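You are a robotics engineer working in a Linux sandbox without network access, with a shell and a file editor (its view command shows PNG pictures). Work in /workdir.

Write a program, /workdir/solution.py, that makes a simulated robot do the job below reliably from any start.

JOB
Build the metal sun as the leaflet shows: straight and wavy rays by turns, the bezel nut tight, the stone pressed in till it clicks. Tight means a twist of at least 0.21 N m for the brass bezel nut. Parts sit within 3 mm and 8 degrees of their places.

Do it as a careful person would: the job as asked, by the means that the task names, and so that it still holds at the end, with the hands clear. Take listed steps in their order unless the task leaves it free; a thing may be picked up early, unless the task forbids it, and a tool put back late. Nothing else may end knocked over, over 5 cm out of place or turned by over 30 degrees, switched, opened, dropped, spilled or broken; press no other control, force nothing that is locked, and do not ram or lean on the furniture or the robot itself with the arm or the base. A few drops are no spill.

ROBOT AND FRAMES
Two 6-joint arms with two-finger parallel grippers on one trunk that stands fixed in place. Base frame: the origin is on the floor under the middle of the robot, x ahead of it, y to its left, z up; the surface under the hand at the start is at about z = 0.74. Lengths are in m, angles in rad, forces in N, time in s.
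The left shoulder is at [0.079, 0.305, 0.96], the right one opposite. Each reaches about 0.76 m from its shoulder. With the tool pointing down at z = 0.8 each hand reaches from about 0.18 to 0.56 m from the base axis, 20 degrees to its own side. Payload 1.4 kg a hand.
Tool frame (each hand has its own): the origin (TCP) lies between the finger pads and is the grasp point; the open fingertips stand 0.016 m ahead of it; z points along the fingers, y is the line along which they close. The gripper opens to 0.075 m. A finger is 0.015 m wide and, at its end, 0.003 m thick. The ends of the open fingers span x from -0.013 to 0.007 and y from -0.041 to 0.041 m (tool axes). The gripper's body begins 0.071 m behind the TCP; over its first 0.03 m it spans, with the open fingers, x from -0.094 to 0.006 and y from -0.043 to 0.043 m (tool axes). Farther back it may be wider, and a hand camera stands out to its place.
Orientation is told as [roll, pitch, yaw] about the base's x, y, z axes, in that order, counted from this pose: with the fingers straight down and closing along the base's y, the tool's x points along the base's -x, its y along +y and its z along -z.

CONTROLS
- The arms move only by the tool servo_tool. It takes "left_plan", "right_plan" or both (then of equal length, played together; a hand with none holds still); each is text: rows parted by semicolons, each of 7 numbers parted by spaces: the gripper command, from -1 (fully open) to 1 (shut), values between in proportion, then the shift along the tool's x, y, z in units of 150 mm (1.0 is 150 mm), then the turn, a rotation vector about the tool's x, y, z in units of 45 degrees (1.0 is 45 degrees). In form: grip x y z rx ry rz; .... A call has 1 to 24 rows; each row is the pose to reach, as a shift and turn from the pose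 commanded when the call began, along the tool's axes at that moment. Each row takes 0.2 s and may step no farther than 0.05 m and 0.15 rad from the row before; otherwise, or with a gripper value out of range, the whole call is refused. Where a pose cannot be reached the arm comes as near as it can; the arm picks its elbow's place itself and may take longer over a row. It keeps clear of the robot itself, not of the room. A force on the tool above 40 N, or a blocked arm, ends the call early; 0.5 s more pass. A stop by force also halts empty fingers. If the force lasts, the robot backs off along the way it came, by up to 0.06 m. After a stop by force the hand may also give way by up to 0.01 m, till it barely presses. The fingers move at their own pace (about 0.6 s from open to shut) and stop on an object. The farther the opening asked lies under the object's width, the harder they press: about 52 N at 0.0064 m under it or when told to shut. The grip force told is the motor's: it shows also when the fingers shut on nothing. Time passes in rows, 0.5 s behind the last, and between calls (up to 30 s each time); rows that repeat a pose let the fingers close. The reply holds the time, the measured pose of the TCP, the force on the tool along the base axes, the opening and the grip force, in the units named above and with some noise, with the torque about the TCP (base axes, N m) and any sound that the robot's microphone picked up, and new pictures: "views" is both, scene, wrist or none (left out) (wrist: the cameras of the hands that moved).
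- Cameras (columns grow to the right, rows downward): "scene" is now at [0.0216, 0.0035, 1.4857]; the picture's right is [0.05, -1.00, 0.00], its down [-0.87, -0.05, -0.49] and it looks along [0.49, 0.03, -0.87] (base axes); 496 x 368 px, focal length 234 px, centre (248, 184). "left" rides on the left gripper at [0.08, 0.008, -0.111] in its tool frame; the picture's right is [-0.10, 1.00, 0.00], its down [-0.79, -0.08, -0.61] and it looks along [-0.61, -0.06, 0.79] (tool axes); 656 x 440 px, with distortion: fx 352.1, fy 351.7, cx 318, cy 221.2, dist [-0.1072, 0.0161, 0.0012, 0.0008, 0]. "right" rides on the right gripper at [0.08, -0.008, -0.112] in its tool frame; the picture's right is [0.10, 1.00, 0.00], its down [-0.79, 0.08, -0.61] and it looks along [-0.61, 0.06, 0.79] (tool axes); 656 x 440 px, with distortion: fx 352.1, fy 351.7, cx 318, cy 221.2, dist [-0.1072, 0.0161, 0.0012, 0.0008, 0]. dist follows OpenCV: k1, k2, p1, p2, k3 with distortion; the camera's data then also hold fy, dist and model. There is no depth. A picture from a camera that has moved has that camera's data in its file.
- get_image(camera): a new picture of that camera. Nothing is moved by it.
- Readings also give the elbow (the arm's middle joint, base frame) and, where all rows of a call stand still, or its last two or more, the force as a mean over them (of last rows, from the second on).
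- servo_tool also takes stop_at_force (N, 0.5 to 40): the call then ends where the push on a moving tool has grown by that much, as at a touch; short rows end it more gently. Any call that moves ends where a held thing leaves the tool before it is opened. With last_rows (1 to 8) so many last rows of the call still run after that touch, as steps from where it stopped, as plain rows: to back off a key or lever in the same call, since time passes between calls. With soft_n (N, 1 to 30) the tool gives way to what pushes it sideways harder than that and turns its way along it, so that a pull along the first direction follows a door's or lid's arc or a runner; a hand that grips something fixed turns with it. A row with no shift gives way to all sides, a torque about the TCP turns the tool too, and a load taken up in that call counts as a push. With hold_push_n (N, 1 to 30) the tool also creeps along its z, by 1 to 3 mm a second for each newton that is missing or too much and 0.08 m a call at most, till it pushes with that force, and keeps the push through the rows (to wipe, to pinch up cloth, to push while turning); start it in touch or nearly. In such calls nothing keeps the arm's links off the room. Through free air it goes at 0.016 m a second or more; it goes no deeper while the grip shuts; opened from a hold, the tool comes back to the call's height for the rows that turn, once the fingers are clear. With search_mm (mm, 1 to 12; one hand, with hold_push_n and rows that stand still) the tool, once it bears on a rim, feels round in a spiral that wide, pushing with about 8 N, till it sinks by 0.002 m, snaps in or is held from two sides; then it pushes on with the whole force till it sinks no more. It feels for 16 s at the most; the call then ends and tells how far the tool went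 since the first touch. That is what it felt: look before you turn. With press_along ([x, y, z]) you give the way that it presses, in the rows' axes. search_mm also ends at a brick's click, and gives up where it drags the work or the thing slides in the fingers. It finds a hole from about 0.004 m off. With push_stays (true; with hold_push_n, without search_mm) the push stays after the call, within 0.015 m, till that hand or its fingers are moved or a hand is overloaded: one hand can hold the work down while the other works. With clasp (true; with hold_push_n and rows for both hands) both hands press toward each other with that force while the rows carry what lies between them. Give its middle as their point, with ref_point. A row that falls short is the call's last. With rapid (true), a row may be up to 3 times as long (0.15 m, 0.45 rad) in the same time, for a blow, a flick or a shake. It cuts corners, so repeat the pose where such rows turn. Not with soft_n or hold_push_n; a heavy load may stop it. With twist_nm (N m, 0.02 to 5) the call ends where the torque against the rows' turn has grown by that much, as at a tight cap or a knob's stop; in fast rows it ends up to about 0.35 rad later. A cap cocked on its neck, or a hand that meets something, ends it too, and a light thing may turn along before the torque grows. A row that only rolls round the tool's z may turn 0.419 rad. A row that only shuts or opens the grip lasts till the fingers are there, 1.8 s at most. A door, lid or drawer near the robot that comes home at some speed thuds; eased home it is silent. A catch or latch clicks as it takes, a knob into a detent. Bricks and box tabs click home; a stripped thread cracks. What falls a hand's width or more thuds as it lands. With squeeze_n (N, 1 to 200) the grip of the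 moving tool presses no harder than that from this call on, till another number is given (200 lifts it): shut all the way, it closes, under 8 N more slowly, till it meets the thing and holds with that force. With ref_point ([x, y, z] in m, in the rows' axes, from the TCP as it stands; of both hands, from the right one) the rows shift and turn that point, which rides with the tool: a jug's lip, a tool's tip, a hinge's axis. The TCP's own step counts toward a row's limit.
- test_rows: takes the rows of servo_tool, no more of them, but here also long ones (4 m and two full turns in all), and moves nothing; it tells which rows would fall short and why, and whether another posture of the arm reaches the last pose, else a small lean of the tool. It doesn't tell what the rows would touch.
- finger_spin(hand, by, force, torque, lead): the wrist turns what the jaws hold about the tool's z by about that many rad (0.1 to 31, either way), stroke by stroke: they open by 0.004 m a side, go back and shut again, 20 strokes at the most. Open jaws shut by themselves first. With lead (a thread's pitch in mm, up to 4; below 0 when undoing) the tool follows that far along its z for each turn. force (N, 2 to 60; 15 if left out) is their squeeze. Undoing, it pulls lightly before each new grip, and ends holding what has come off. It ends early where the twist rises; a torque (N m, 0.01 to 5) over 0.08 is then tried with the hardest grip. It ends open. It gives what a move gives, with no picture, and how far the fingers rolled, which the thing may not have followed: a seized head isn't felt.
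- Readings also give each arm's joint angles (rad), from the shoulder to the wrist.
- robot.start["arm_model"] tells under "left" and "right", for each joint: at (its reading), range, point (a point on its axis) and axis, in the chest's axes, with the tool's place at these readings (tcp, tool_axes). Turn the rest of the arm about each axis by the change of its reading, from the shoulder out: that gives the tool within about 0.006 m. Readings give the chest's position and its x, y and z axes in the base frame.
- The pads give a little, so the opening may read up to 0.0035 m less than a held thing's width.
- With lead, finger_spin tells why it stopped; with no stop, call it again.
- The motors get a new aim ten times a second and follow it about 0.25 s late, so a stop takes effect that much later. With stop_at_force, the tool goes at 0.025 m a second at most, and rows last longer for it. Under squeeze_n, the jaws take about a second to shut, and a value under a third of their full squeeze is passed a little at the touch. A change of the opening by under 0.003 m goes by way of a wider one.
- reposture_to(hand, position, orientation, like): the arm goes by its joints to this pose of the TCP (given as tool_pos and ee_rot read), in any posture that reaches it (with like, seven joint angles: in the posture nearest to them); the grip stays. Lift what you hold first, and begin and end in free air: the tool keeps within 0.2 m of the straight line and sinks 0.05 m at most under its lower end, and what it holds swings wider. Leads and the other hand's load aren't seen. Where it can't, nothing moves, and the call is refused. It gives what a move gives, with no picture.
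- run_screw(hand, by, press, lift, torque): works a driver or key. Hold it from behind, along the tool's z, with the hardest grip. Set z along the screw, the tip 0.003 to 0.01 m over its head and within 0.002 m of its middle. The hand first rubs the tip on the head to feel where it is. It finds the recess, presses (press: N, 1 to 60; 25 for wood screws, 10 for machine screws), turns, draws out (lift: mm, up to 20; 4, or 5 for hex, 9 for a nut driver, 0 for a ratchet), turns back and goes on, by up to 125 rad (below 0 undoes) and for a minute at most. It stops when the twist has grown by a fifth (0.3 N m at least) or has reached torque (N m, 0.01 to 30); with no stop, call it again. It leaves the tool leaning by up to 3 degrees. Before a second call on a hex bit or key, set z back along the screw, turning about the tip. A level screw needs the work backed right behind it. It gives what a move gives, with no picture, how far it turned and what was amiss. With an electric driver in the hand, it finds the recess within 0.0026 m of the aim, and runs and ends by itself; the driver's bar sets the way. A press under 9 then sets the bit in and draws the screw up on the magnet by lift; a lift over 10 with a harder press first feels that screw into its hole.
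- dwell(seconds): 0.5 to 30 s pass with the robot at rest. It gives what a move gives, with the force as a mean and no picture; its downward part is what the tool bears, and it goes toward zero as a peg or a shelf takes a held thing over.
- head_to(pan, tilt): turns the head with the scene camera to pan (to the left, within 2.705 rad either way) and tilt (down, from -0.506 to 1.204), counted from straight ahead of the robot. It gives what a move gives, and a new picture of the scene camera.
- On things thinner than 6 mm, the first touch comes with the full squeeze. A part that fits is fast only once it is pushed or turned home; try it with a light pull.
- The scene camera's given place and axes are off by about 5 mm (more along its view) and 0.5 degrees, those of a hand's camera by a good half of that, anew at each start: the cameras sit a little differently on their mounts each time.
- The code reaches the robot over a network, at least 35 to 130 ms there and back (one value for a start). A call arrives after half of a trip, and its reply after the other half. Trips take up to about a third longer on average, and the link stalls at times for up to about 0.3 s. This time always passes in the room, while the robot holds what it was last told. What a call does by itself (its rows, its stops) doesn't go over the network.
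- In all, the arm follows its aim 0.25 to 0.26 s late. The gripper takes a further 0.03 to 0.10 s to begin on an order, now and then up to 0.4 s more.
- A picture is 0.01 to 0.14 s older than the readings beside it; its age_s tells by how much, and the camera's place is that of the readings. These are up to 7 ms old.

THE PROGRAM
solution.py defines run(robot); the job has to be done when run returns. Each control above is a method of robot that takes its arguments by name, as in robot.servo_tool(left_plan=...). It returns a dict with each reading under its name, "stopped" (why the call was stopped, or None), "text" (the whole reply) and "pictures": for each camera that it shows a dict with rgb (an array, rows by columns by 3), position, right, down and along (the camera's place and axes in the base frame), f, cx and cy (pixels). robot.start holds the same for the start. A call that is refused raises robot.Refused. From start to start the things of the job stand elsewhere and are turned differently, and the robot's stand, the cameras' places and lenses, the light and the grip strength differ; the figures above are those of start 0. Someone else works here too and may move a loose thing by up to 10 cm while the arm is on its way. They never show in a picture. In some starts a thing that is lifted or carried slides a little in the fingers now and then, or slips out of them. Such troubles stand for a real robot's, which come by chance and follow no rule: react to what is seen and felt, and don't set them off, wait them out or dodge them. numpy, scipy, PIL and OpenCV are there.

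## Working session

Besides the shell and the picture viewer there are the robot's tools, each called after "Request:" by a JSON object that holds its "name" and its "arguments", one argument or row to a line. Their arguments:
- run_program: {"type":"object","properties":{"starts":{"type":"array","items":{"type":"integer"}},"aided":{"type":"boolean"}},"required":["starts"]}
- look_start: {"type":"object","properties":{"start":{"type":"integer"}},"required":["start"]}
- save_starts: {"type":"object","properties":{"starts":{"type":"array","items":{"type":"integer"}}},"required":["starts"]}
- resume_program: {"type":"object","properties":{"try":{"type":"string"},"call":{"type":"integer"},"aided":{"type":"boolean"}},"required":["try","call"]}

Start 0 reads:
clock: 0.0
left_tool_pos: [0.303, 0.3855, 0.9535]
left_ee_rot: [0.019, 0.023, 0.005]
left_force: [-0.3, -0.1, 0.3]
left_moment: [0.01, 0.01, 0.01]
left_gripper_width: 0.0749
left_gripper_force: 0.0
left_joint angles: [-0.278, 0.126, 0.0, 1.803, 1.23, 1.595, -0.272]
left_elbow: [0.1108, 0.3139, 1.2219]
right_tool_pos: [0.2951, -0.2636, 0.9912]
right_ee_rot: [0.012, -0.013, 0.0]
right_force: [-0.6, 0.6, -0.3]
right_moment: [0.03, -0.01, -0.01]
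right_gripper_width: 0.0749
right_gripper_force: 0.0
right_joint angles: [0.124, 0.021, 0.0, 1.758, 1.347, 1.562, 0.124]
right_elbow: [0.085, -0.2969, 1.2239]
chest position: [0.0001, -0.0002, 0.96]
chest axes: [[1.0, 0.0, 0.0], [0.0, 1.0, 0.0], [0.0, 0.0, 1.0]]
head pan, tilt: [0.052, 1.059]
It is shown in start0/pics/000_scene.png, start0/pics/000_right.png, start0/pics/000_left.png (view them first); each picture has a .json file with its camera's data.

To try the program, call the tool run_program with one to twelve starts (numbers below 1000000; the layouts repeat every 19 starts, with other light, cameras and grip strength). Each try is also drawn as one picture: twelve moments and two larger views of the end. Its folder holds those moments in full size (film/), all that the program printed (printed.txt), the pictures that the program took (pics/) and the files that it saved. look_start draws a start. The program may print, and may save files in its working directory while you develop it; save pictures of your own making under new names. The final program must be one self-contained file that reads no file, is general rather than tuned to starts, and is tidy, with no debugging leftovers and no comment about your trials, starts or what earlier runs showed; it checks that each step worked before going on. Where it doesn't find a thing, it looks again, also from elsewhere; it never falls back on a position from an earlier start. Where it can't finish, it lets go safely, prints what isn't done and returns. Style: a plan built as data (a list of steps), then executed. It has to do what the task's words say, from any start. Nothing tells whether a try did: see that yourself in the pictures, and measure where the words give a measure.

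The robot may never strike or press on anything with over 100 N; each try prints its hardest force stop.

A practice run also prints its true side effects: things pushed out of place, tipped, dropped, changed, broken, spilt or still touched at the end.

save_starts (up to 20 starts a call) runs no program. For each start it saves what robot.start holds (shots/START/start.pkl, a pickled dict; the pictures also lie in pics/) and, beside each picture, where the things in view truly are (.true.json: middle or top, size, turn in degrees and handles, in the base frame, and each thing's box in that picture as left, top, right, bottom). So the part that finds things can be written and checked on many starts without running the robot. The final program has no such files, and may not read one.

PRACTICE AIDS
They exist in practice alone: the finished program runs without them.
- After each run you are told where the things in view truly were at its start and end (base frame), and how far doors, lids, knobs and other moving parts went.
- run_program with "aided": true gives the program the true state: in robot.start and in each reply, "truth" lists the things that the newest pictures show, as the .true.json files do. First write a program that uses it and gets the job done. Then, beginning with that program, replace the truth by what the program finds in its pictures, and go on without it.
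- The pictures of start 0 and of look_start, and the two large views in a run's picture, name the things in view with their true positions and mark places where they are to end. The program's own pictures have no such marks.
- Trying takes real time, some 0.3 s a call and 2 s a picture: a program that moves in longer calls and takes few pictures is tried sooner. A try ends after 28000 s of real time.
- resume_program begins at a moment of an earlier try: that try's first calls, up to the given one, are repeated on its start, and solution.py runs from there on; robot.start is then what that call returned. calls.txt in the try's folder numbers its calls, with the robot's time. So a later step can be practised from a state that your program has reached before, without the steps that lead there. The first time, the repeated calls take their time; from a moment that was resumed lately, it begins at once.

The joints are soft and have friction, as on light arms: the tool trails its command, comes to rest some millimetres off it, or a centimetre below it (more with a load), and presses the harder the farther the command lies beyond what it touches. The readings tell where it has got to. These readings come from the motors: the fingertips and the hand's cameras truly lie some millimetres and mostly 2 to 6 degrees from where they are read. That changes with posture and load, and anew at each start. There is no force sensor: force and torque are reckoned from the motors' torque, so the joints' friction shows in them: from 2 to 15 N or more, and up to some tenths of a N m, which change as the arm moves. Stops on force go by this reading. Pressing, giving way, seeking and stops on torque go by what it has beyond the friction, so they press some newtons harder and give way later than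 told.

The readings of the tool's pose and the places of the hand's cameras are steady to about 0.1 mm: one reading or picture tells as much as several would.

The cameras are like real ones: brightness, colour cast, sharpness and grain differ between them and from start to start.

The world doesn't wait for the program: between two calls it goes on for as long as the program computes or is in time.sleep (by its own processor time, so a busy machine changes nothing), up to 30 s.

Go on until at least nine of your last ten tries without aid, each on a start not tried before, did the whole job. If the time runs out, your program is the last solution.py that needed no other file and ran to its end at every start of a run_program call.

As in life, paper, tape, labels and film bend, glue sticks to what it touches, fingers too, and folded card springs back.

```bash
cd /workdir; ls -laR . | head -50; cat start0/pics/*.json; nproc; free -g; python3 -V; pip list 2>/dev/null
```

```text
.:
total 16
drwxr-xr-x  4 agent agent 4096 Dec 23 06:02 .
drwxr-xr-x 22 root  root  4096 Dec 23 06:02 ..
drwxr-xr-x  2 agent agent 4096 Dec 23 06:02 pics
drwxr-xr-x  3 agent agent 4096 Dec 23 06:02 start0

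./pics:
total 8
drwxr-xr-x 2 agent agent 4096 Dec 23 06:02 .
drwxr-xr-x 4 agent agent 4096 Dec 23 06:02 ..

./start0:
total 12
drwxr-xr-x 3 agent agent 4096 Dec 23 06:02 .
drwxr-xr-x 4 agent agent 4096 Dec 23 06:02 ..
drwxr-xr-x 2 agent agent 4096 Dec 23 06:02 pics

./start0/pics:
total 1040
drwxr-xr-x 2 agent agent   4096 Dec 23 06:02 .
drwxr-xr-x 3 agent agent   4096 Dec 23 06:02 ..
-rw-r--r-- 1 agent agent    277 Jan  1  1970 000_left.json
-rw-r--r-- 1 agent agent 414248 Jan  1  1970 000_left.png
-rw-r--r-- 1 agent agent    275 Jan  1  1970 000_right.json
-rw-r--r-- 1 agent agent 340804 Jan  1  1970 000_right.png
-rw-r--r-- 1 agent agent    194 Jan  1  1970 000_scene.json
-rw-r--r-- 1 agent agent 281579 Jan  1  1970 000_scene.png
{"position": [0.2254, 0.3918, 1.0668], "right": [0.0923, 0.9955, 0.0185], "down": [0.8009, -0.0854, 0.5928], "along": [0.5918, -0.0399, -0.8052], "f": 352.1, "cx": 318.0, "cy": 221.2, "fy": 351.7, "dist": [-0.1072, 0.0161, 0.0012, 0.0008, 0], "model": "radial", "age_s": 0.021}{"position": [0.2129, -0.2726, 1.1011], "right": [-0.0987, 0.9951, 0.0122], "down": [0.778, 0.0695, 0.6244], "along": [0.6205, 0.0711, -0.781], "f": 352.1, "cx": 318.0, "cy": 221.2, "fy": 351.7, "dist": [-0.1072, 0.0161, 0.0012, 0.0008, 0], "model": "radial", "age_s": 0.035}{"position": [0.0216, 0.0035, 1.4857], "right": [0.053, -0.9986, 0.0], "down": [-0.8705, -0.0462, -0.49], "along": [0.4893, 0.026, -0.8717], "f": 233.6, "cx": 248.0, "cy": 184.0, "age_s": 0.045}2
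               total        used        free      shared  buff/cache   available
Mem:               3           0           3           0           0           3
Swap:              0           0           0
Python 3.13.15
```

View /workdir/start0/pics/000_scene.png

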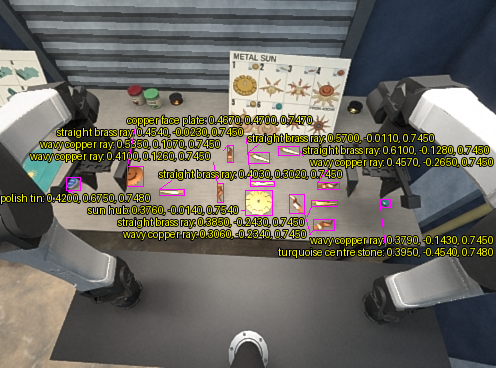

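View /workdir/start0/pics/000_right.png

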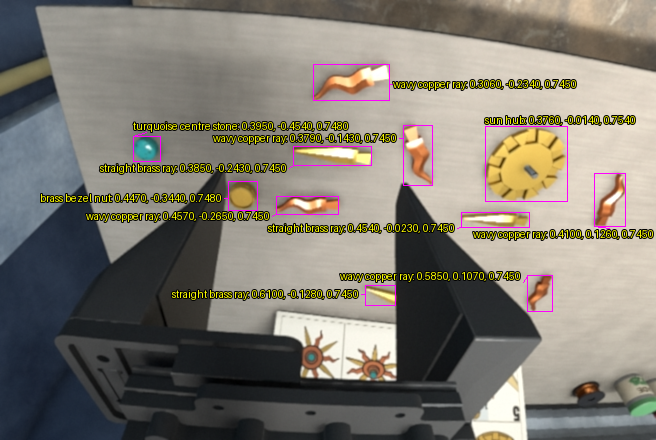

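View /workdir/start0/pics/000_left.png

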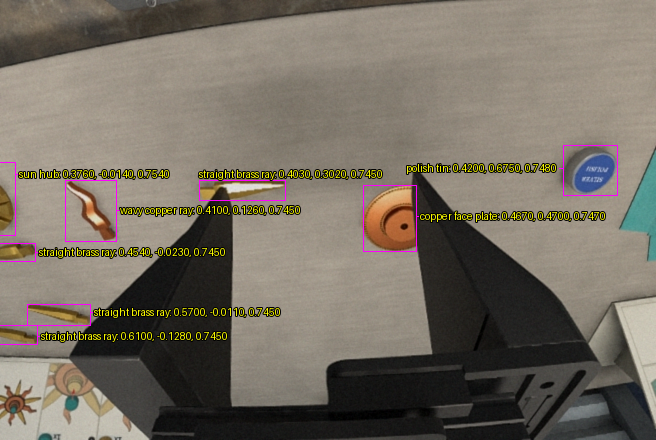

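Request:
{"name": "save_starts", "arguments": {
  "starts": [0,1,2,3,4,5,6,7,8,9,10,11,12,13,14,15,16,17,18]
}}

```text
shots/0: start.pkl, pics/000_scene.true.json, pics/000_right.true.json, pics/000_left.true.json
shots/1: start.pkl, pics/000_scene.true.json, pics/000_right.true.json, pics/000_left.true.json
shots/2: start.pkl, pics/000_scene.true.json, pics/000_right.true.json, pics/000_left.true.json
shots/3: start.pkl, pics/000_scene.true.json, pics/000_right.true.json, pics/000_left.true.json
shots/4: start.pkl, pics/000_scene.true.json, pics/000_right.true.json, pics/000_left.true.json
shots/5: start.pkl, pics/000_scene.true.json, pics/000_right.true.json, pics/000_left.true.json
shots/6: start.pkl, pics/000_scene.true.json, pics/000_right.true.json, pics/000_left.true.json
shots/7: start.pkl, pics/000_scene.true.json, pics/000_right.true.json, pics/000_left.true.json
shots/8: start.pkl, pics/000_scene.true.json, pics/000_right.true.json, pics/000_left.true.json
shots/9: start.pkl, pics/000_scene.true.json, pics/000_right.true.json, pics/000_left.true.json
shots/10: start.pkl, pics/000_scene.true.json, pics/000_right.true.json, pics/000_left.true.json
shots/11: start.pkl, pics/000_scene.true.json, pics/000_right.true.json, pics/000_left.true.json
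shots/12: start.pkl, pics/000_scene.true.json, pics/000_right.true.json, pics/000_left.true.json
shots/13: start.pkl, pics/000_scene.true.json, pics/000_right.true.json, pics/000_left.true.json
shots/14: start.pkl, pics/000_scene.true.json, pics/000_right.true.json, pics/000_left.true.json
shots/15: start.pkl, pics/000_scene.true.json, pics/000_right.true.json, pics/000_left.true.json
shots/16: start.pkl, pics/000_scene.true.json, pics/000_right.true.json, pics/000_left.true.json
shots/17: start.pkl, pics/000_scene.true.json, pics/000_right.true.json, pics/000_left.true.json
shots/18: start.pkl, pics/000_scene.true.json, pics/000_right.true.json, pics/000_left.true.json
```

```bash
cd /workdir; ls shots/0 shots/0/pics; cat shots/0/pics/000_scene.true.json; echo; python3 -c "
import pickle
d=pickle.load(open('shots/0/start.pkl','rb'))
for k,v in d.items():
    if k=='pictures':
        for c,p in v.items(): print(c,{a:(b if a!='rgb' else b.shape) for a,b in p.items()})
    else: print(k,':',v)
"; python3 -c "
import numpy, scipy, cv2, PIL; print(numpy.__version__, scipy.__version__, cv2.__version__, PIL.__version__)"; python3 -c "import matplotlib"; python3 -c "import sklearn"; python3 -c "import torch"; which gcc g++
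```

```text
shots/0:
pics
start.pkl

shots/0/pics:
000_left.json
000_left.png
000_left.true.json
000_right.json
000_right.png
000_right.true.json
000_scene.json
000_scene.png
000_scene.true.json
{"time_s": 0.0, "things": [{"name": "sun hub", "centre": [0.376, -0.014, 0.754], "size": [0.092, 0.092, 0.029], "yaw": -94.0, "tilt": 0, "foot_top_z": [0.74, 0.769], "box": [245, 190, 272, 215]}, {"name": "straight brass ray", "centre": [0.403, 0.302, 0.745], "size": [0.087, 0.018, 0.01], "yaw": 90.0, "tilt": 0, "foot_top_z": [0.74, 0.751], "box": [159, 189, 184, 195]}, {"name": "wavy copper ray", "centre": [0.457, -0.265, 0.745], "size": [0.077, 0.023, 0.01], "yaw": -83.0, "tilt": 0, "foot_top_z": [0.74, 0.75], "box": [317, 182, 339, 189]}, {"name": "straight brass ray", "centre": [0.385, -0.243, 0.745], "size": [0.087, 0.018, 0.01], "yaw": -91.0, "tilt": 0, "foot_top_z": [0.74, 0.751], "box": [311, 200, 337, 206]}, {"name": "wavy copper ray", "centre": [0.41, 0.126, 0.745], "size": [0.077, 0.023, 0.01], "yaw": -173.0, "tilt": 0, "foot_top_z": [0.74, 0.75], "box": [217, 183, 223, 202]}, {"name": "straight brass ray", "centre": [0.57, -0.011, 0.745], "size": [0.087, 0.018, 0.01], "yaw": -114.0, "tilt": 0, "foot_top_z": [0.74, 0.751], "box": [248, 152, 269, 163]}, {"name": "wavy copper ray", "centre": [0.306, -0.234, 0.745], "size": [0.077, 0.023, 0.01], "yaw": -67.0, "tilt": 0, "foot_top_z": [0.74, 0.75], "box": [313, 219, 334, 230]}, {"name": "straight brass ray", "centre": [0.61, -0.128, 0.745], "size": [0.087, 0.018, 0.01], "yaw": -112.0, "tilt": 0, "foot_top_z": [0.74, 0.751], "box": [278, 146, 299, 155]}, {"name": "wavy copper ray", "centre": [0.585, 0.107, 0.745], "size": [0.077, 0.023, 0.01], "yaw": 6.0, "tilt": 0, "foot_top_z": [0.74, 0.75], "box": [227, 145, 233, 162]},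 {"name": "straight brass ray", "centre": [0.454, -0.023, 0.745], "size": [0.087, 0.018, 0.01], "yaw": -88.0, "tilt": 0, "foot_top_z": [0.74, 0.751], "box": [250, 181, 274, 186]}, {"name": "wavy copper ray", "centre": [0.379, -0.143, 0.745], "size": [0.077, 0.023, 0.01], "yaw": 29.0, "tilt": 0, "foot_top_z": [0.74, 0.75], "box": [289, 194, 304, 213]}, {"name": "copper face plate", "centre": [0.467, 0.47, 0.747], "size": [0.09, 0.09, 0.014], "yaw": 27.0, "tilt": 0, "foot_top_z": [0.74, 0.753], "box": [127, 166, 143, 186]}, {"name": "brass bezel nut", "centre": [0.447, -0.344, 0.748], "size": [0.032, 0.032, 0.016], "yaw": -73.0, "tilt": 0, "foot_top_z": [0.74, 0.756]}, {"name": "turquoise centre stone", "centre": [0.395, -0.454, 0.748], "size": [0.026, 0.026, 0.015], "yaw": 55.0, "tilt": 0, "foot_top_z": [0.74, 0.755], "box": [380, 199, 390, 207]}, {"name": "polish tin", "centre": [0.42, 0.675, 0.748], "size": [0.052, 0.052, 0.017], "yaw": -98.0, "tilt": 0, "foot_top_z": [0.74, 0.757], "box": [66, 177, 80, 190]}]}
stopped : None
text : clock: 0.0
left_tool_pos: [0.303, 0.3855, 0.9535]
left_ee_rot: [0.019, 0.023, 0.005]
left_force: [-0.3, -0.1, 0.3]
left_moment: [0.01, 0.01, 0.01]
left_gripper_width: 0.0749
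left_gripper_force: 0.0
left_joint angles: [-0.278, 0.126, 0.0, 1.803, 1.23, 1.595, -0.272]
left_elbow: [0.1108, 0.3139, 1.2219]
right_tool_pos: [0.2951, -0.2636, 0.9912]
right_ee_rot: [0.012, -0.013, 0.0]
right_force: [-0.6, 0.6, -0.3]
right_moment: [0.03, -0.01, -0.01]
right_gripper_width: 0.0749
right_gripper_force: 0.0
right_joint angles: [0.124, 0.021, 0.0, 1.758, 1.347, 1.562, 0.124]
right_elbow: [0.085, -0.2969, 1.2239]
chest position: [0.0001, -0.0002, 0.96]
chest axes: [[1.0, 0.0, 0.0], [0.0, 1.0, 0.0], [0.0, 0.0, 1.0]]
head pan, tilt: [0.052, 1.059]
clock : 0.0
left_tool_pos : [0.303, 0.3855, 0.9535]
left_ee_rot : [0.019, 0.023, 0.005]
left_force : [-0.3, -0.1, 0.3]
left_moment : [0.01, 0.01, 0.01]
left_gripper_width : 0.0749
left_gripper_force : 0.0
left_joint angles : [-0.278, 0.126, 0.0, 1.803, 1.23, 1.595, -0.272]
left_elbow : [0.1108, 0.3139, 1.2219]
right_tool_pos : [0.2951, -0.2636, 0.9912]
right_ee_rot : [0.012, -0.013, 0.0]
right_force : [-0.6, 0.6, -0.3]
right_moment : [0.03, -0.01, -0.01]
right_gripper_width : 0.0749
right_gripper_force : 0.0
right_joint angles : [0.124, 0.021, 0.0, 1.758, 1.347, 1.562, 0.124]
right_elbow : [0.085, -0.2969, 1.2239]
chest position : [0.0001, -0.0002, 0.96]
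chest axes : [[1.0, 0.0, 0.0], [0.0, 1.0, 0.0], [0.0, 0.0, 1.0]]
head pan, tilt : [0.052, 1.059]
scene {'position': array([0.0216, 0.0035, 1.4857]), 'right': array([ 0.053 , -0.9986,  0.    ]), 'down': array([-0.8705, -0.0462, -0.49  ]), 'along': array([ 0.4893,  0.026 , -0.8717]), 'f': 233.6, 'cx': 248.0, 'cy': 184.0, 'age_s': 0.045, 'rgb': (368, 496, 3)}
right {'position': array([ 0.2129, -0.2726,  1.1011]), 'right': array([-0.0987,  0.9951,  0.0122]), 'down': array([0.778 , 0.0695, 0.6244]), 'along': array([ 0.6205,  0.0711, -0.781 ]), 'f': 352.1, 'cx': 318.0, 'cy': 221.2, 'fy': 351.7, 'dist': array([-0.1072,  0.0161,  0.0012,  0.0008,  0.    ]), 'model': 'radial', 'age_s': 0.035, 'rgb': (440, 656, 3)}
left {'position': array([0.2254, 0.3918, 1.0668]), 'right': array([0.0923, 0.9955, 0.0185]), 'down': array([ 0.8009, -0.0854,  0.5928]), 'along': array([ 0.5918, -0.0399, -0.8052]), 'f': 352.1, 'cx': 318.0, 'cy': 221.2, 'fy': 351.7, 'dist': array([-0.1072,  0.0161,  0.0012,  0.0008,  0.    ]), 'model': 'radial', 'age_s': 0.021, 'rgb': (440, 656, 3)}
arm_model : {'left': {'at': [-0.27681, 0.12497, 0.0, 1.8024, 1.23063, 1.59488, -0.2721], 'range': [[-2.58309, 3.01942], [-1.53589, 2.05949], [0.0, 0.0], [0.03491, 3.05433], [-1.53589, 1.53589], [0.03491, 3.10669], [-2.05949, 2.05949]], 'point': [[0.06, 0.3, -0.0409], [0.0792, 0.3054, 0.0], [0.0792, 0.3054, 0.0], [0.1109, 0.3144, 0.2619], [0.3519, 0.3829, 0.2326], [0.3887, 0.3934, 0.158], [0.3499, 0.3832, 0.1234]], 'axis': [[0.0, 0.0, -1.0], [-0.2733, 0.9619, 0.0], [0.0, 0.0, 0.0], [-0.2733, 0.9619, 0.0], [-0.2733, 0.9619, 0.0], [0.9618, 0.2732, -0.0165], [0.0224, -0.0186, 0.9996]], 'slides': [False, False, False, False, False, False, False], 'tcp': [0.303, 0.3855, -0.0066], 'tool_axes': [[-0.9997, -0.0048, 0.0223], [-0.0043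, 0.9998, 0.0187], [-0.0224, 0.0186, -0.9996]]}, 'right': {'at': [0.12374, 0.02094, 0.0, 1.75807, 1.34687, 1.5612, 0.12374], 'range': [[-2.58309, 3.01942], [-1.53589, 2.05949], [0.0, 0.0], [0.03491, 3.05433], [-1.53589, 1.53589], [0.03491, 3.10669], [-2.05949, 2.05949]], 'point': [[0.06, -0.3, -0.0409], [0.0798, -0.2975, 0.0], [0.0798, -0.2975, 0.0], [0.0853, -0.2968, 0.2639], [0.3355, -0.2657, 0.272], [0.3759, -0.2607, 0.1986], [0.3372, -0.2652, 0.1627]], 'axis': [[0.0, 0.0, 1.0], [-0.1234, 0.9924, 0.0], [0.0, 0.0, 0.0], [-0.1234, 0.9924, 0.0], [-0.1234, 0.9924, 0.0], [-0.9922, -0.1234, -0.0157], [0.0144, 0.0114, -0.9998]], 'slides': [False, False, False, False, False, False, False], 'tcp': [0.2951, -0.2637, 0.0311], 'tool_axes': [[-0.9999, 0.0, -0.0144], [-0.0001, 0.9999, 0.0114], [0.0144, 0.0114, -0.9998]]}}
2.3.5 1.16.1 4.12.0 12.3.0Traceback (most recent call last):
  File "<string>", line 1, in <module>
    import matplotlib
ModuleNotFoundError: No module named 'matplotlib'
Traceback (most recent call last):
  File "<string>", line 1, in <module>
    import sklearn
ModuleNotFoundError: No module named 'sklearn'
Traceback (most recent call last):
  File "<string>", line 1, in <module>
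    import torch
ModuleNotFoundError: No module named 'torch'
which: no gcc in (/usr/local/sbin:/usr/local/bin:/usr/sbin:/usr/bin:/sbin:/bin)
which: no g++ in (/usr/local/sbin:/usr/local/bin:/usr/sbin:/usr/bin:/sbin:/bin)
```

```bash
cd /workdir; python3 -c "
import json,glob
for s in range(19):
    seen={}
    for c in ['scene','left','right']:
        d=json.load(open(f'shots/{s}/pics/000_{c}.true.json'))
        for t in d['things']:
            seen[(t['name'],tuple(t['centre']))]=t
    print('---',s)
    for k,t in sorted(seen.items()):
        print('  ',t['name'],t['centre'],t['size'],t['yaw'],t['tilt'],{a:b for a,b in t.items() if a not in ('name','centre','size','yaw','tilt','box')})
" > truth_all.txt; head -120 truth_all.txt
```

```text
--- 0
   brass bezel nut [0.447, -0.344, 0.748] [0.032, 0.032, 0.016] -73.0 0 {'foot_top_z': [0.74, 0.756]}
   copper face plate [0.467, 0.47, 0.747] [0.09, 0.09, 0.014] 27.0 0 {'foot_top_z': [0.74, 0.753]}
   polish tin [0.42, 0.675, 0.748] [0.052, 0.052, 0.017] -98.0 0 {'foot_top_z': [0.74, 0.757]}
   straight brass ray [0.385, -0.243, 0.745] [0.087, 0.018, 0.01] -91.0 0 {'foot_top_z': [0.74, 0.751]}
   straight brass ray [0.403, 0.302, 0.745] [0.087, 0.018, 0.01] 90.0 0 {'foot_top_z': [0.74, 0.751]}
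   straight brass ray [0.454, -0.023, 0.745] [0.087, 0.018, 0.01] -88.0 0 {'foot_top_z': [0.74, 0.751]}
   straight brass ray [0.57, -0.011, 0.745] [0.087, 0.018, 0.01] -114.0 0 {'foot_top_z': [0.74, 0.751]}
   straight brass ray [0.61, -0.128, 0.745] [0.087, 0.018, 0.01] -112.0 0 {'foot_top_z': [0.74, 0.751]}
   sun hub [0.376, -0.014, 0.754] [0.092, 0.092, 0.029] -94.0 0 {'foot_top_z': [0.74, 0.769]}
   turquoise centre stone [0.395, -0.454, 0.748] [0.026, 0.026, 0.015] 55.0 0 {'foot_top_z': [0.74, 0.755]}
   wavy copper ray [0.306, -0.234, 0.745] [0.077, 0.023, 0.01] -67.0 0 {'foot_top_z': [0.74, 0.75]}
   wavy copper ray [0.379, -0.143, 0.745] [0.077, 0.023, 0.01] 29.0 0 {'foot_top_z': [0.74, 0.75]}
   wavy copper ray [0.41, 0.126, 0.745] [0.077, 0.023, 0.01] -173.0 0 {'foot_top_z': [0.74, 0.75]}
   wavy copper ray [0.457, -0.265, 0.745] [0.077, 0.023, 0.01] -83.0 0 {'foot_top_z': [0.74, 0.75]}
   wavy copper ray [0.585, 0.107, 0.745] [0.077, 0.023, 0.01] 6.0 0 {'foot_top_z': [0.74, 0.75]}
--- 1
   brass bezel nut [0.509, -0.409, 0.748] [0.032, 0.032, 0.016] 141.0 0 {'foot_top_z': [0.74, 0.756]}
   copper face plate [0.421, 0.32, 0.747] [0.09, 0.09, 0.014] -13.0 0 {'foot_top_z': [0.74, 0.753]}
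   polish tin [0.52, 0.675, 0.748] [0.052, 0.052, 0.017] -98.0 0 {'foot_top_z': [0.74, 0.757]}
   straight brass ray [0.507, -0.261, 0.745] [0.087, 0.018, 0.01] -90.0 0 {'foot_top_z': [0.74, 0.751]}
   straight brass ray [0.543, 0.252, 0.745] [0.087, 0.018, 0.01] -95.0 0 {'foot_top_z': [0.74, 0.751]}
   straight brass ray [0.586, 0.073, 0.745] [0.087, 0.018, 0.01] 1.0 0 {'foot_top_z': [0.74, 0.751]}
   straight brass ray [0.602, 0.214, 0.745] [0.087, 0.018, 0.01] 107.0 0 {'foot_top_z': [0.74, 0.751]}
   straight brass ray [0.634, -0.041, 0.745] [0.087, 0.018, 0.01] -56.0 0 {'foot_top_z': [0.74, 0.751]}
   sun hub [0.452, -0.028, 0.754] [0.092, 0.092, 0.029] 58.0 0 {'foot_top_z': [0.74, 0.769]}
   turquoise centre stone [0.681, -0.306, 0.748] [0.026, 0.026, 0.015] 167.0 0 {'foot_top_z': [0.74, 0.755]}
   wavy copper ray [0.419, 0.079, 0.745] [0.077, 0.023, 0.01] -13.0 0 {'foot_top_z': [0.74, 0.75]}
   wavy copper ray [0.425, -0.347, 0.745] [0.077, 0.023, 0.01] -154.0 0 {'foot_top_z': [0.74, 0.75]}
   wavy copper ray [0.524, -0.129, 0.745] [0.077, 0.023, 0.01] 5.0 0 {'foot_top_z': [0.74, 0.75]}
   wavy copper ray [0.624, -0.157, 0.745] [0.077, 0.023, 0.01] -68.0 0 {'foot_top_z': [0.74, 0.75]}
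   wavy copper ray [0.692, 0.15, 0.745] [0.077, 0.023, 0.01] 103.0 0 {'foot_top_z': [0.74, 0.75]}
--- 2
   brass bezel nut [0.405, -0.325, 0.748] [0.032, 0.032, 0.016] -18.0 0 {'foot_top_z': [0.74, 0.756]}
   copper face plate [0.37, 0.293, 0.747] [0.09, 0.09, 0.014] -72.0 0 {'foot_top_z': [0.74, 0.753]}
   straight brass ray [0.309, 0.098, 0.745] [0.087, 0.018, 0.01] -35.0 0 {'foot_top_z': [0.74, 0.751]}
   straight brass ray [0.32, -0.083, 0.745] [0.087, 0.018, 0.01] -142.0 0 {'foot_top_z': [0.74, 0.751]}
   straight brass ray [0.494, 0.247, 0.745] [0.087, 0.018, 0.01] 81.0 0 {'foot_top_z': [0.74, 0.751]}
   straight brass ray [0.575, 0.264, 0.745] [0.087, 0.018, 0.01] -35.0 0 {'foot_top_z': [0.74, 0.751]}
   straight brass ray [0.589, -0.008, 0.745] [0.087, 0.018, 0.01] -176.0 0 {'foot_top_z': [0.74, 0.751]}
   sun hub [0.439, 0.04, 0.754] [0.092, 0.092, 0.029] 52.0 0 {'foot_top_z': [0.74, 0.769]}
   turquoise centre stone [0.455, -0.294, 0.748] [0.026, 0.026, 0.015] -88.0 0 {'foot_top_z': [0.74, 0.755]}
   wavy copper ray [0.356, -0.168, 0.745] [0.077, 0.023, 0.01] 157.0 0 {'foot_top_z': [0.74, 0.75]}
   wavy copper ray [0.408, 0.176, 0.745] [0.077, 0.023, 0.01] -167.0 0 {'foot_top_z': [0.74, 0.75]}
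   wavy copper ray [0.482, -0.088, 0.745] [0.077, 0.023, 0.01] 9.0 0 {'foot_top_z': [0.74, 0.75]}
   wavy copper ray [0.567, -0.085, 0.745] [0.077, 0.023, 0.01] -65.0 0 {'foot_top_z': [0.74, 0.75]}
   wavy copper ray [0.586, 0.083, 0.745] [0.077, 0.023, 0.01] -116.0 0 {'foot_top_z': [0.74, 0.75]}
--- 3
   brass bezel nut [0.419, -0.157, 0.748] [0.032, 0.032, 0.016] 159.0 0 {'foot_top_z': [0.74, 0.756]}
   copper face plate [0.472, 0.504, 0.747] [0.09, 0.09, 0.014] -42.0 0 {'foot_top_z': [0.74, 0.753]}
   straight brass ray [0.354, 0.007, 0.745] [0.087, 0.018, 0.01] 66.0 0 {'foot_top_z': [0.74, 0.751]}
   straight brass ray [0.354, 0.332, 0.745] [0.087, 0.018, 0.01] 97.0 0 {'foot_top_z': [0.74, 0.751]}
   straight brass ray [0.485, 0.273, 0.745] [0.087, 0.018, 0.01] 17.0 0 {'foot_top_z': [0.74, 0.751]}
   straight brass ray [0.564, -0.022, 0.745] [0.087, 0.018, 0.01] 157.0 0 {'foot_top_z': [0.74, 0.751]}
   straight brass ray [0.593, 0.361, 0.745] [0.087, 0.018, 0.01] -153.0 0 {'foot_top_z': [0.74, 0.751]}
   sun hub [0.475, 0.182, 0.754] [0.092, 0.092, 0.029] -80.0 0 {'foot_top_z': [0.74, 0.769]}
   turquoise centre stone [0.447, -0.24, 0.748] [0.026, 0.026, 0.015] -113.0 0 {'foot_top_z': [0.74, 0.755]}
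   wavy copper ray [0.434, -0.089, 0.745] [0.077, 0.023, 0.01] 18.0 0 {'foot_top_z': [0.74, 0.75]}
   wavy copper ray [0.474, 0.381, 0.745] [0.077, 0.023, 0.01] 88.0 0 {'foot_top_z': [0.74, 0.75]}
   wavy copper ray [0.549, -0.134, 0.745] [0.077, 0.023, 0.01] -10.0 0 {'foot_top_z': [0.74, 0.75]}
   wavy copper ray [0.595, 0.075, 0.745] [0.077, 0.023, 0.01] -27.0 0 {'foot_top_z': [0.74, 0.75]}
   wavy copper ray [0.626, 0.217, 0.745] [0.077, 0.023, 0.01] 77.0 0 {'foot_top_z': [0.74, 0.75]}
--- 4
   brass bezel nut [0.469, -0.435, 0.748] [0.032, 0.032, 0.016] -102.0 0 {'foot_top_z': [0.74, 0.756]}
   copper face plate [0.461, 0.334, 0.747] [0.09, 0.09, 0.014] -111.0 0 {'foot_top_z': [0.74, 0.753]}
   polish tin [0.42, 0.625, 0.748] [0.052, 0.052, 0.017] -98.0 0 {'foot_top_z': [0.74, 0.757]}
   straight brass ray [0.34, -0.283, 0.745] [0.087, 0.018, 0.01] 41.0 0 {'foot_top_z': [0.74, 0.751]}
   straight brass ray [0.34, -0.061, 0.745] [0.087, 0.018, 0.01] -156.0 0 {'foot_top_z': [0.74, 0.751]}
   straight brass ray [0.428, 0.172, 0.745] [0.087, 0.018, 0.01] 89.0 0 {'foot_top_z': [0.74, 0.751]}
   straight brass ray [0.518, 0.04, 0.745] [0.087, 0.018, 0.01] 66.0 0 {'foot_top_z': [0.74, 0.751]}
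   straight brass ray [0.618, -0.097, 0.745] [0.087, 0.018, 0.01] 4.0 0 {'foot_top_z': [0.74, 0.751]}
   sun hub [0.462, -0.072, 0.754] [0.092, 0.092, 0.029] 88.0 0 {'foot_top_z': [0.74, 0.769]}Traceback (most recent call last):
  File "<string>", line 11, in <module>
    print('  ',t['name'],t['centre'],t['size'],t['yaw'],t['tilt'],{a:b for a,b in t.items() if a not in ('name','centre','size','yaw','tilt','box')})
                                     ~^^^^^^^^
KeyError: 'size'
```

```bash
cd /workdir; mkdir -p v; python3 -c "
from PIL import Image
for k in range(0,20,6):
    W=Image.new('RGB',(496*3,368*2))
    for i in range(6):
        s=k+i
        if s>18: break
        W.paste(Image.open(f'shots/{s}/pics/000_scene.png'),((i%3)*496,(i//3)*368))
    W.save(f'v/scenes{k}.png')
im=Image.open('shots/0/pics/000_scene.png').crop((220,40,360,150)); im.resize((1120,880),Image.LANCZOS).save('v/leaf0.png')
"
```

```text
(no output)
```

View /workdir/v/leaf0.png

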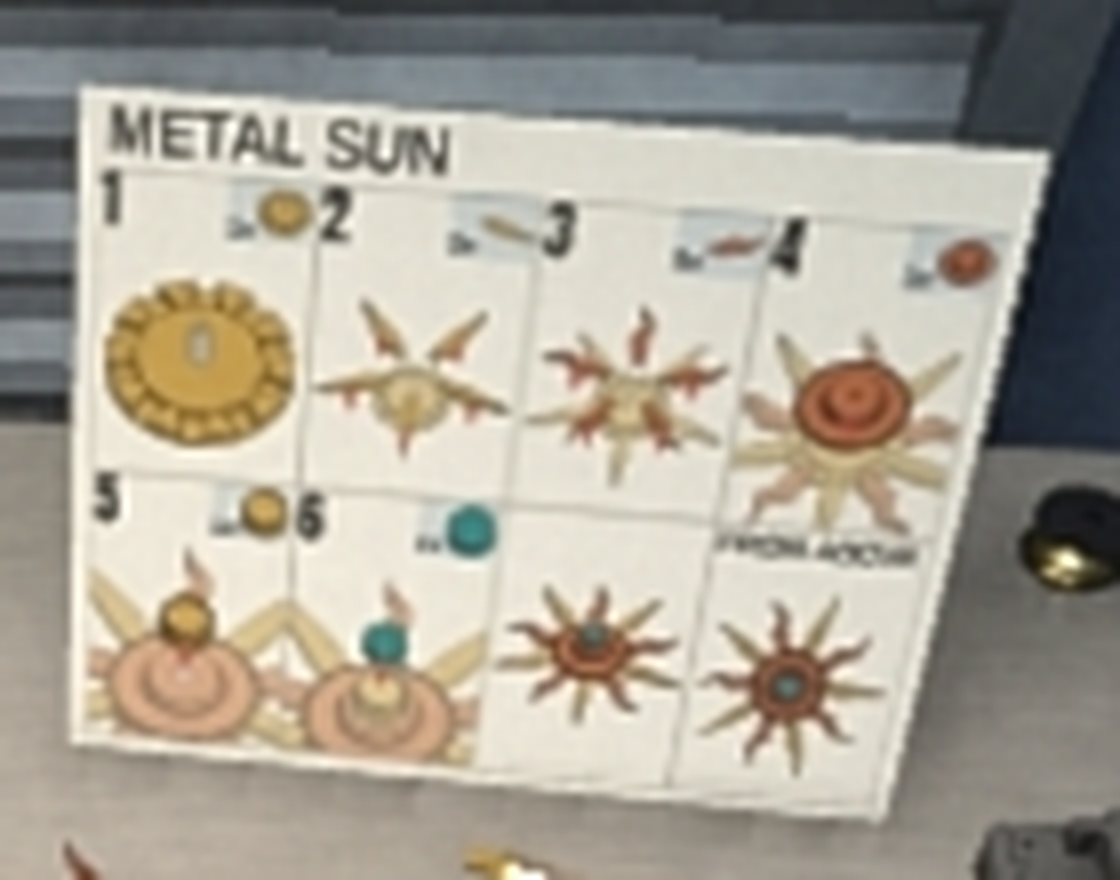

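View /workdir/v/scenes0.png

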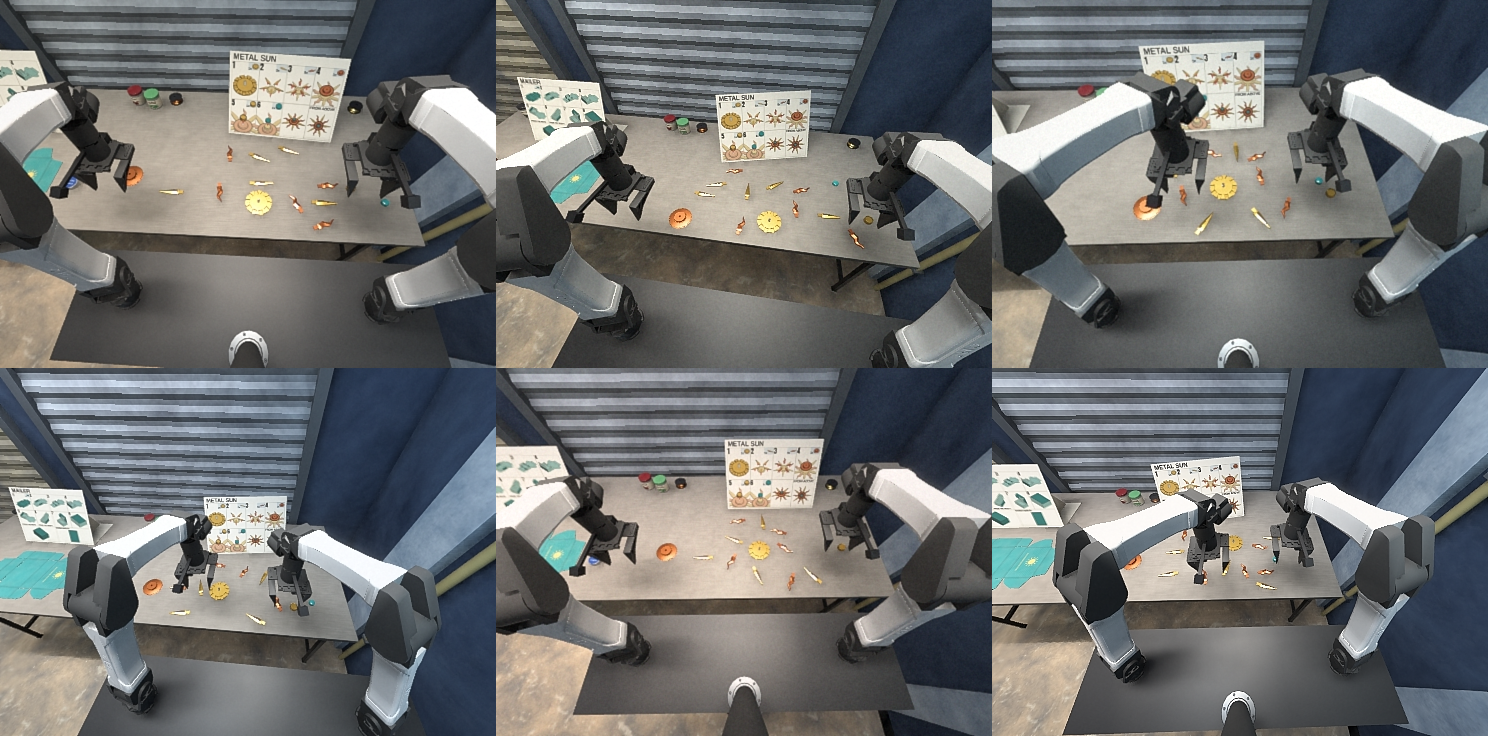

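```bash
cd /workdir; cat > truth.py <<'E'
import json,glob
def truth(s):
    seen={}
    for c in ['scene','left','right']:
        d=json.load(open(f'/workdir/shots/{s}/pics/000_{c}.true.json'))
        for t in d['things']:
            seen[(t['name'],tuple(t.get('centre',t.get('top',[]))))]=t
    return [t for k,t in sorted(seen.items())]
E
python3 -c "
from truth import *
import numpy as np
for s in range(19):
    T=truth(s)
    f=lambda n:[t for t in T if n in t['name']]
    r=np.array([t['centre'] for t in f(' ray')])
    print(s,'hub',f('hub')[0]['centre'],'plate',[t['centre'][:2] for t in f('plate')],'nut',[t['centre'][:2] for t in f('nut')],'stone',[t['centre'][:2] for t in f('stone')],'n',len(f('straight')),len(f('wavy')),'x',r[:,0].min(),r[:,0].max(),'y',r[:,1].min(),r[:,1].max())
    for t in T:
        if not any(n in t['name'] for n in ('ray','hub','plate','nut','stone')): print('      ',{a:b for a,b in t.items() if a!='box'})
    print('      sizes',set((t['name'],tuple(t['size'])) for t in T if 'size' in t and 'tin' not in t['name']) if s in (0,7,13) else '')
"
```

```text
0 hub [0.376, -0.014, 0.754] plate [[0.467, 0.47]] nut [[0.447, -0.344]] stone [[0.395, -0.454]] n 5 5 x 0.306 0.61 y -0.265 0.302
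       {'name': 'polish tin', 'centre': [0.42, 0.675, 0.748], 'size': [0.052, 0.052, 0.017], 'yaw': -98.0, 'tilt': 0, 'foot_top_z': [0.74, 0.757]}
      sizes {('copper face plate', (0.09, 0.09, 0.014)), ('turquoise centre stone', (0.026, 0.026, 0.015)), ('sun hub', (0.092, 0.092, 0.029)), ('brass bezel nut', (0.032, 0.032, 0.016)), ('straight brass ray', (0.087, 0.018, 0.01)), ('wavy copper ray', (0.077, 0.023, 0.01))}
1 hub [0.452, -0.028, 0.754] plate [[0.421, 0.32]] nut [[0.509, -0.409]] stone [[0.681, -0.306]] n 5 5 x 0.419 0.692 y -0.347 0.252
       {'name': 'polish tin', 'centre': [0.52, 0.675, 0.748], 'size': [0.052, 0.052, 0.017], 'yaw': -98.0, 'tilt': 0, 'foot_top_z': [0.74, 0.757]}
      sizes 
2 hub [0.439, 0.04, 0.754] plate [[0.37, 0.293]] nut [[0.405, -0.325]] stone [[0.455, -0.294]] n 5 5 x 0.309 0.589 y -0.168 0.264
      sizes 
3 hub [0.475, 0.182, 0.754] plate [[0.472, 0.504]] nut [[0.419, -0.157]] stone [[0.447, -0.24]] n 5 5 x 0.354 0.626 y -0.134 0.381
      sizes 
4 hub [0.462, -0.072, 0.754] plate [[0.461, 0.334]] nut [[0.469, -0.435]] stone [[0.606, -0.405]] n 5 5 x 0.313 0.623 y -0.283 0.172
       {'name': 'polish tin', 'centre': [0.42, 0.625, 0.748], 'size': [0.052, 0.052, 0.017], 'yaw': -98.0, 'tilt': 0, 'foot_top_z': [0.74, 0.757]}
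       {'name': 'teal mailer lid flap', 'centre': [0.45, 0.733, 0.741], 'handles': [[0.45, 0.716, 0.741]], 'moves': 'turns', 'axis': [-1.0, 0.0, 0.0], 'pivot': [0.45, 0.758, 0.741], 'now': -0.0, 'shut_open': [90.0, 0.0]}
      sizes 
5 hub [0.591, 0.013, 0.754] plate [[0.493, 0.493]] nut [[0.611, -0.292]] stone [[0.488, -0.186]] n 5 5 x 0.352 0.646 y -0.181 0.306
      sizes 
6 hub [0.448, 0.051, 0.754] plate [[0.442, 0.435]] nut [[0.429, -0.264]] stone [[0.431, -0.377]] n 5 5 x 0.311 0.59 y -0.167 0.341
      sizes 
7 hub [0.547, 0.078, 0.754] plate [[0.494, 0.42]] nut [[0.447, -0.144]] stone [[0.655, -0.281]] n 5 5 x 0.417 0.685 y -0.165 0.295
       {'name': 'polish tin', 'centre': [0.52, 0.775, 0.748], 'size': [0.052, 0.052, 0.017], 'yaw': -98.0, 'tilt': 0, 'foot_top_z': [0.74, 0.757]}
      sizes {('copper face plate', (0.09, 0.09, 0.014)), ('turquoise centre stone', (0.026, 0.026, 0.015)), ('sun hub', (0.092, 0.092, 0.029)), ('brass bezel nut', (0.032, 0.032, 0.016)), ('straight brass ray', (0.087, 0.018, 0.01)), ('wavy copper ray', (0.077, 0.023, 0.01))}
8 hub [0.419, 0.101, 0.754] plate [[0.724, 0.453]] nut [[0.384, -0.118]] stone [[0.439, -0.287]] n 5 5 x 0.313 0.61 y -0.133 0.409
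       {'name': 'polish tin', 'centre': [0.47, 0.825, 0.748], 'size': [0.052, 0.052, 0.017], 'yaw': -98.0, 'tilt': 0, 'foot_top_z': [0.74, 0.757]}
      sizes 
9 hub [0.564, -0.085, 0.754] plate [[0.604, 0.415]] nut [[0.374, -0.209]] stone [[0.529, -0.366]] n 5 5 x 0.341 0.669 y -0.23 0.264
       {'name': 'polish tin', 'centre': [0.47, 0.675, 0.748], 'size': [0.052, 0.052, 0.017], 'yaw': -98.0, 'tilt': 0, 'foot_top_z': [0.74, 0.757]}
      sizes 
10 hub [0.597, 0.027, 0.754] plate [[0.59, 0.469]] nut [[0.491, -0.326]] stone [[0.494, -0.237]] n 5 5 x 0.347 0.611 y -0.268 0.295
       {'name': 'polish tin', 'centre': [0.47, 0.725, 0.748], 'size': [0.052, 0.052, 0.017], 'yaw': -98.0, 'tilt': 0, 'foot_top_z': [0.74, 0.757]}
      sizes 
11 hub [0.436, -0.035, 0.754] plate [[0.341, 0.393]] nut [[0.294, -0.364]] stone [[0.409, -0.268]] n 5 5 x 0.275 0.546 y -0.325 0.235
       {'name': 'polish tin', 'centre': [0.37, 0.675, 0.748], 'size': [0.052, 0.052, 0.017], 'yaw': -98.0, 'tilt': 0, 'foot_top_z': [0.74, 0.757]}
      sizes 
12 hub [0.592, 0.14, 0.754] plate [[0.459, 0.585]] nut [[0.364, -0.228]] stone [[0.572, -0.297]] n 5 5 x 0.383 0.654 y -0.154 0.376
      sizes 
13 hub [0.621, -0.13, 0.754] plate [[0.406, 0.176]] nut [[0.457, -0.402]] stone [] n 5 5 x 0.364 0.707 y -0.307 0.175
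       {'name': 'polish tin', 'centre': [0.52, 0.625, 0.748], 'size': [0.052, 0.052, 0.017], 'yaw': -98.0, 'tilt': 0, 'foot_top_z': [0.74, 0.757]}
      sizes {('copper face plate', (0.09, 0.09, 0.014)), ('sun hub', (0.092, 0.092, 0.029)), ('brass bezel nut', (0.032, 0.032, 0.016)), ('straight brass ray', (0.087, 0.018, 0.01)), ('wavy copper ray', (0.077, 0.023, 0.01))}
14 hub [0.551, 0.164, 0.754] plate [[0.533, 0.577]] nut [[0.422, -0.206]] stone [[0.691, -0.191]] n 5 5 x 0.424 0.688 y -0.068 0.437
      sizes 
15 hub [0.369, 0.044, 0.754] plate [[0.605, 0.281]] nut [[0.347, -0.302]] stone [[0.426, -0.347]] n 5 5 x 0.303 0.581 y -0.196 0.261
       {'name': 'polish tin', 'centre': [0.42, 0.675, 0.748], 'size': [0.052, 0.052, 0.017], 'yaw': -98.0, 'tilt': 0, 'foot_top_z': [0.74, 0.757]}
      sizes 
16 hub [0.525, 0.133, 0.754] plate [[0.353, 0.489]] nut [[0.386, -0.379]] stone [[0.345, -0.209]] n 5 5 x 0.305 0.562 y -0.242 0.363
       {'name': 'leaflet', 'centre': [0.726, 0.153, 0.873], 'size': [0.42, 0.193, 0.265], 'yaw': -93.0, 'tilt': 0, 'foot_top_z': [0.74, 1.005]}
      sizes 
17 hub [0.503, 0.105, 0.754] plate [[0.556, 0.539]] nut [[0.412, -0.154]] stone [[0.484, -0.153]] n 5 5 x 0.376 0.703 y -0.103 0.41
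      sizes 
18 hub [0.5, -0.019, 0.754] plate [[0.374, 0.361]] nut [[0.387, -0.42]] stone [[0.574, -0.316]] n 5 5 x 0.318 0.644 y -0.259 0.265
      sizes 
```

```bash
cd /workdir; cat > kin.py <<'E'
import numpy as np, pickle
from scipy.spatial.transform import Rotation as Rot
R0=np.diag([-1.,1,-1])
def rv(v): return Rot.from_rotvec(v).as_matrix()
class Arm:
    def __init__(s,m,chest=(0,0,0.96)):
        idx=[0,1,3,4,5,6]
        s.at=np.array(m['at'])[idx]; s.rng=np.array(m['range'])[idx]
        s.pt=np.array(m['point'])[idx]+chest; s.ax=np.array(m['axis'])[idx]; s.ax/=np.linalg.norm(s.ax,axis=1)[:,None]
        s.tcp=np.array(m['tcp'])+chest; s.R=Rot.from_matrix(np.array(m['tool_axes']).T).as_matrix()
    def fk(s,q,jac=False):
        R=np.eye(3); t=np.zeros(3); A=[];P=[]
        Rs=Rot.from_rotvec(s.ax*(q-s.at)[:,None]).as_matrix()
        for i in range(6):
            A.append(R@s.ax[i]); P.append(R@s.pt[i]+t)
            t=t+R@(s.pt[i]-Rs[i]@s.pt[i]); R=R@Rs[i]
        p=R@s.tcp+t; Rt=R@s.R
        if jac:
            A=np.array(A);P=np.array(P)
            return p,Rt,np.vstack([np.cross(A,p-P).T,A.T])
        return p,Rt
    def ik(s,p,R,q0=None,margin=0.05):
        q=s.at.copy() if q0 is None else q0.copy()
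        for it in range(60):
            p1,R1,J=s.fk(q,True)
            e=np.r_[p-p1,Rot.from_matrix(R@R1.T).as_rotvec()]
            if np.abs(e).max()<1e-4: return q,True
            dq=np.linalg.solve(J.T@J+1e-4*np.eye(6),J.T@e)
            dq*=min(1,0.4/np.abs(dq).max())
            q=np.clip(q+dq,s.rng[:,0]+margin,s.rng[:,1]-margin)
        return q,False
E
python3 -c "
from kin import *
d=pickle.load(open('shots/0/start.pkl','rb'))
for side in ['left','right']:
    a=Arm(d['arm_model'][side])
    p,R,J=a.fk(np.array([0,0,0,0,1.5708,0.]),True); print(p,R.round(3),J.round(3),sep='\n')
a=Arm(d['arm_model']['right'])
for tilt in [0,10,20,30,45]:
  out=[]
  for yaw in [0,45,90,110]:
    best=[]
    q=None
    for r in np.arange(0.2,0.8,0.01):
        R=rv([0,-np.radians(tilt),0])@rv([0,0,np.radians(yaw)])@R0
        q1,ok=a.ik(np.array([0.06+r,-0.3,0.745]),R,q)
        if ok: best.append(r); q=q1; ql=q1
    out.append((yaw,round(min(best),2),round(max(best),2)) if best else None)
  print(tilt,[tuple(map(float,o)) if o else None for o in out],ql.round(2))
"
```

```text
[0.06403053 0.3000141  1.70923848]
[[ 1.  0.  0.]
 [-0.  1. -0.]
 [-0.  0.  1.]]
[[ 0.     0.749  0.485  0.24  -0.     0.   ]
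 [-0.004  0.     0.     0.     0.166 -0.044]
 [ 0.     0.016  0.016 -0.044 -0.    -0.   ]
 [ 0.    -0.    -0.    -0.    -1.    -0.   ]
 [ 0.     1.     1.     1.    -0.     0.   ]
 [-1.     0.     0.    -0.     0.    -1.   ]]
[ 0.0638936  -0.3000131   1.70926723]
[[ 1.  0.  0.]
 [-0.  1. -0.]
 [-0.  0.  1.]]
[[ 0.     0.749  0.485  0.24  -0.    -0.   ]
 [ 0.004 -0.    -0.    -0.    -0.166  0.044]
 [-0.     0.016  0.016 -0.044 -0.     0.   ]
 [ 0.     0.     0.     0.     1.     0.   ]
 [ 0.     1.     1.     1.    -0.    -0.   ]
 [ 1.     0.     0.    -0.    -0.     1.   ]]
0 [(0.0, 0.2, 0.49), (45.0, 0.2, 0.5), (90.0, 0.2, 0.53), (110.0, 0.2, 0.54)] [ 0.08  1.34  0.61  1.19  1.57 -1.84]
10 [(0.0, 0.2, 0.53), (45.0, 0.2, 0.54), (90.0, 0.2, 0.57), (110.0, 0.2, 0.59)] [ 0.08  1.48  0.36  1.13  1.58 -1.85]
20 [(0.0, 0.2, 0.57), (45.0, 0.2, 0.58), (90.0, 0.2, 0.61), (110.0, 0.21, 0.63)] [ 0.07  1.5   0.36  0.93  1.6  -1.85]
30 [(0.0, 0.2, 0.61), (45.0, 0.21, 0.62), (90.0, 0.23, 0.65), (110.0, 0.25, 0.66)] [ 0.07  1.43  0.58  0.6   1.61 -1.86]
45 [(0.0, 0.26, 0.67), (45.0, 0.26, 0.68), (90.0, 0.27, 0.7), (110.0, 0.29, 0.71)] [ 0.07  1.59  0.43  0.34  1.62 -1.87]
```

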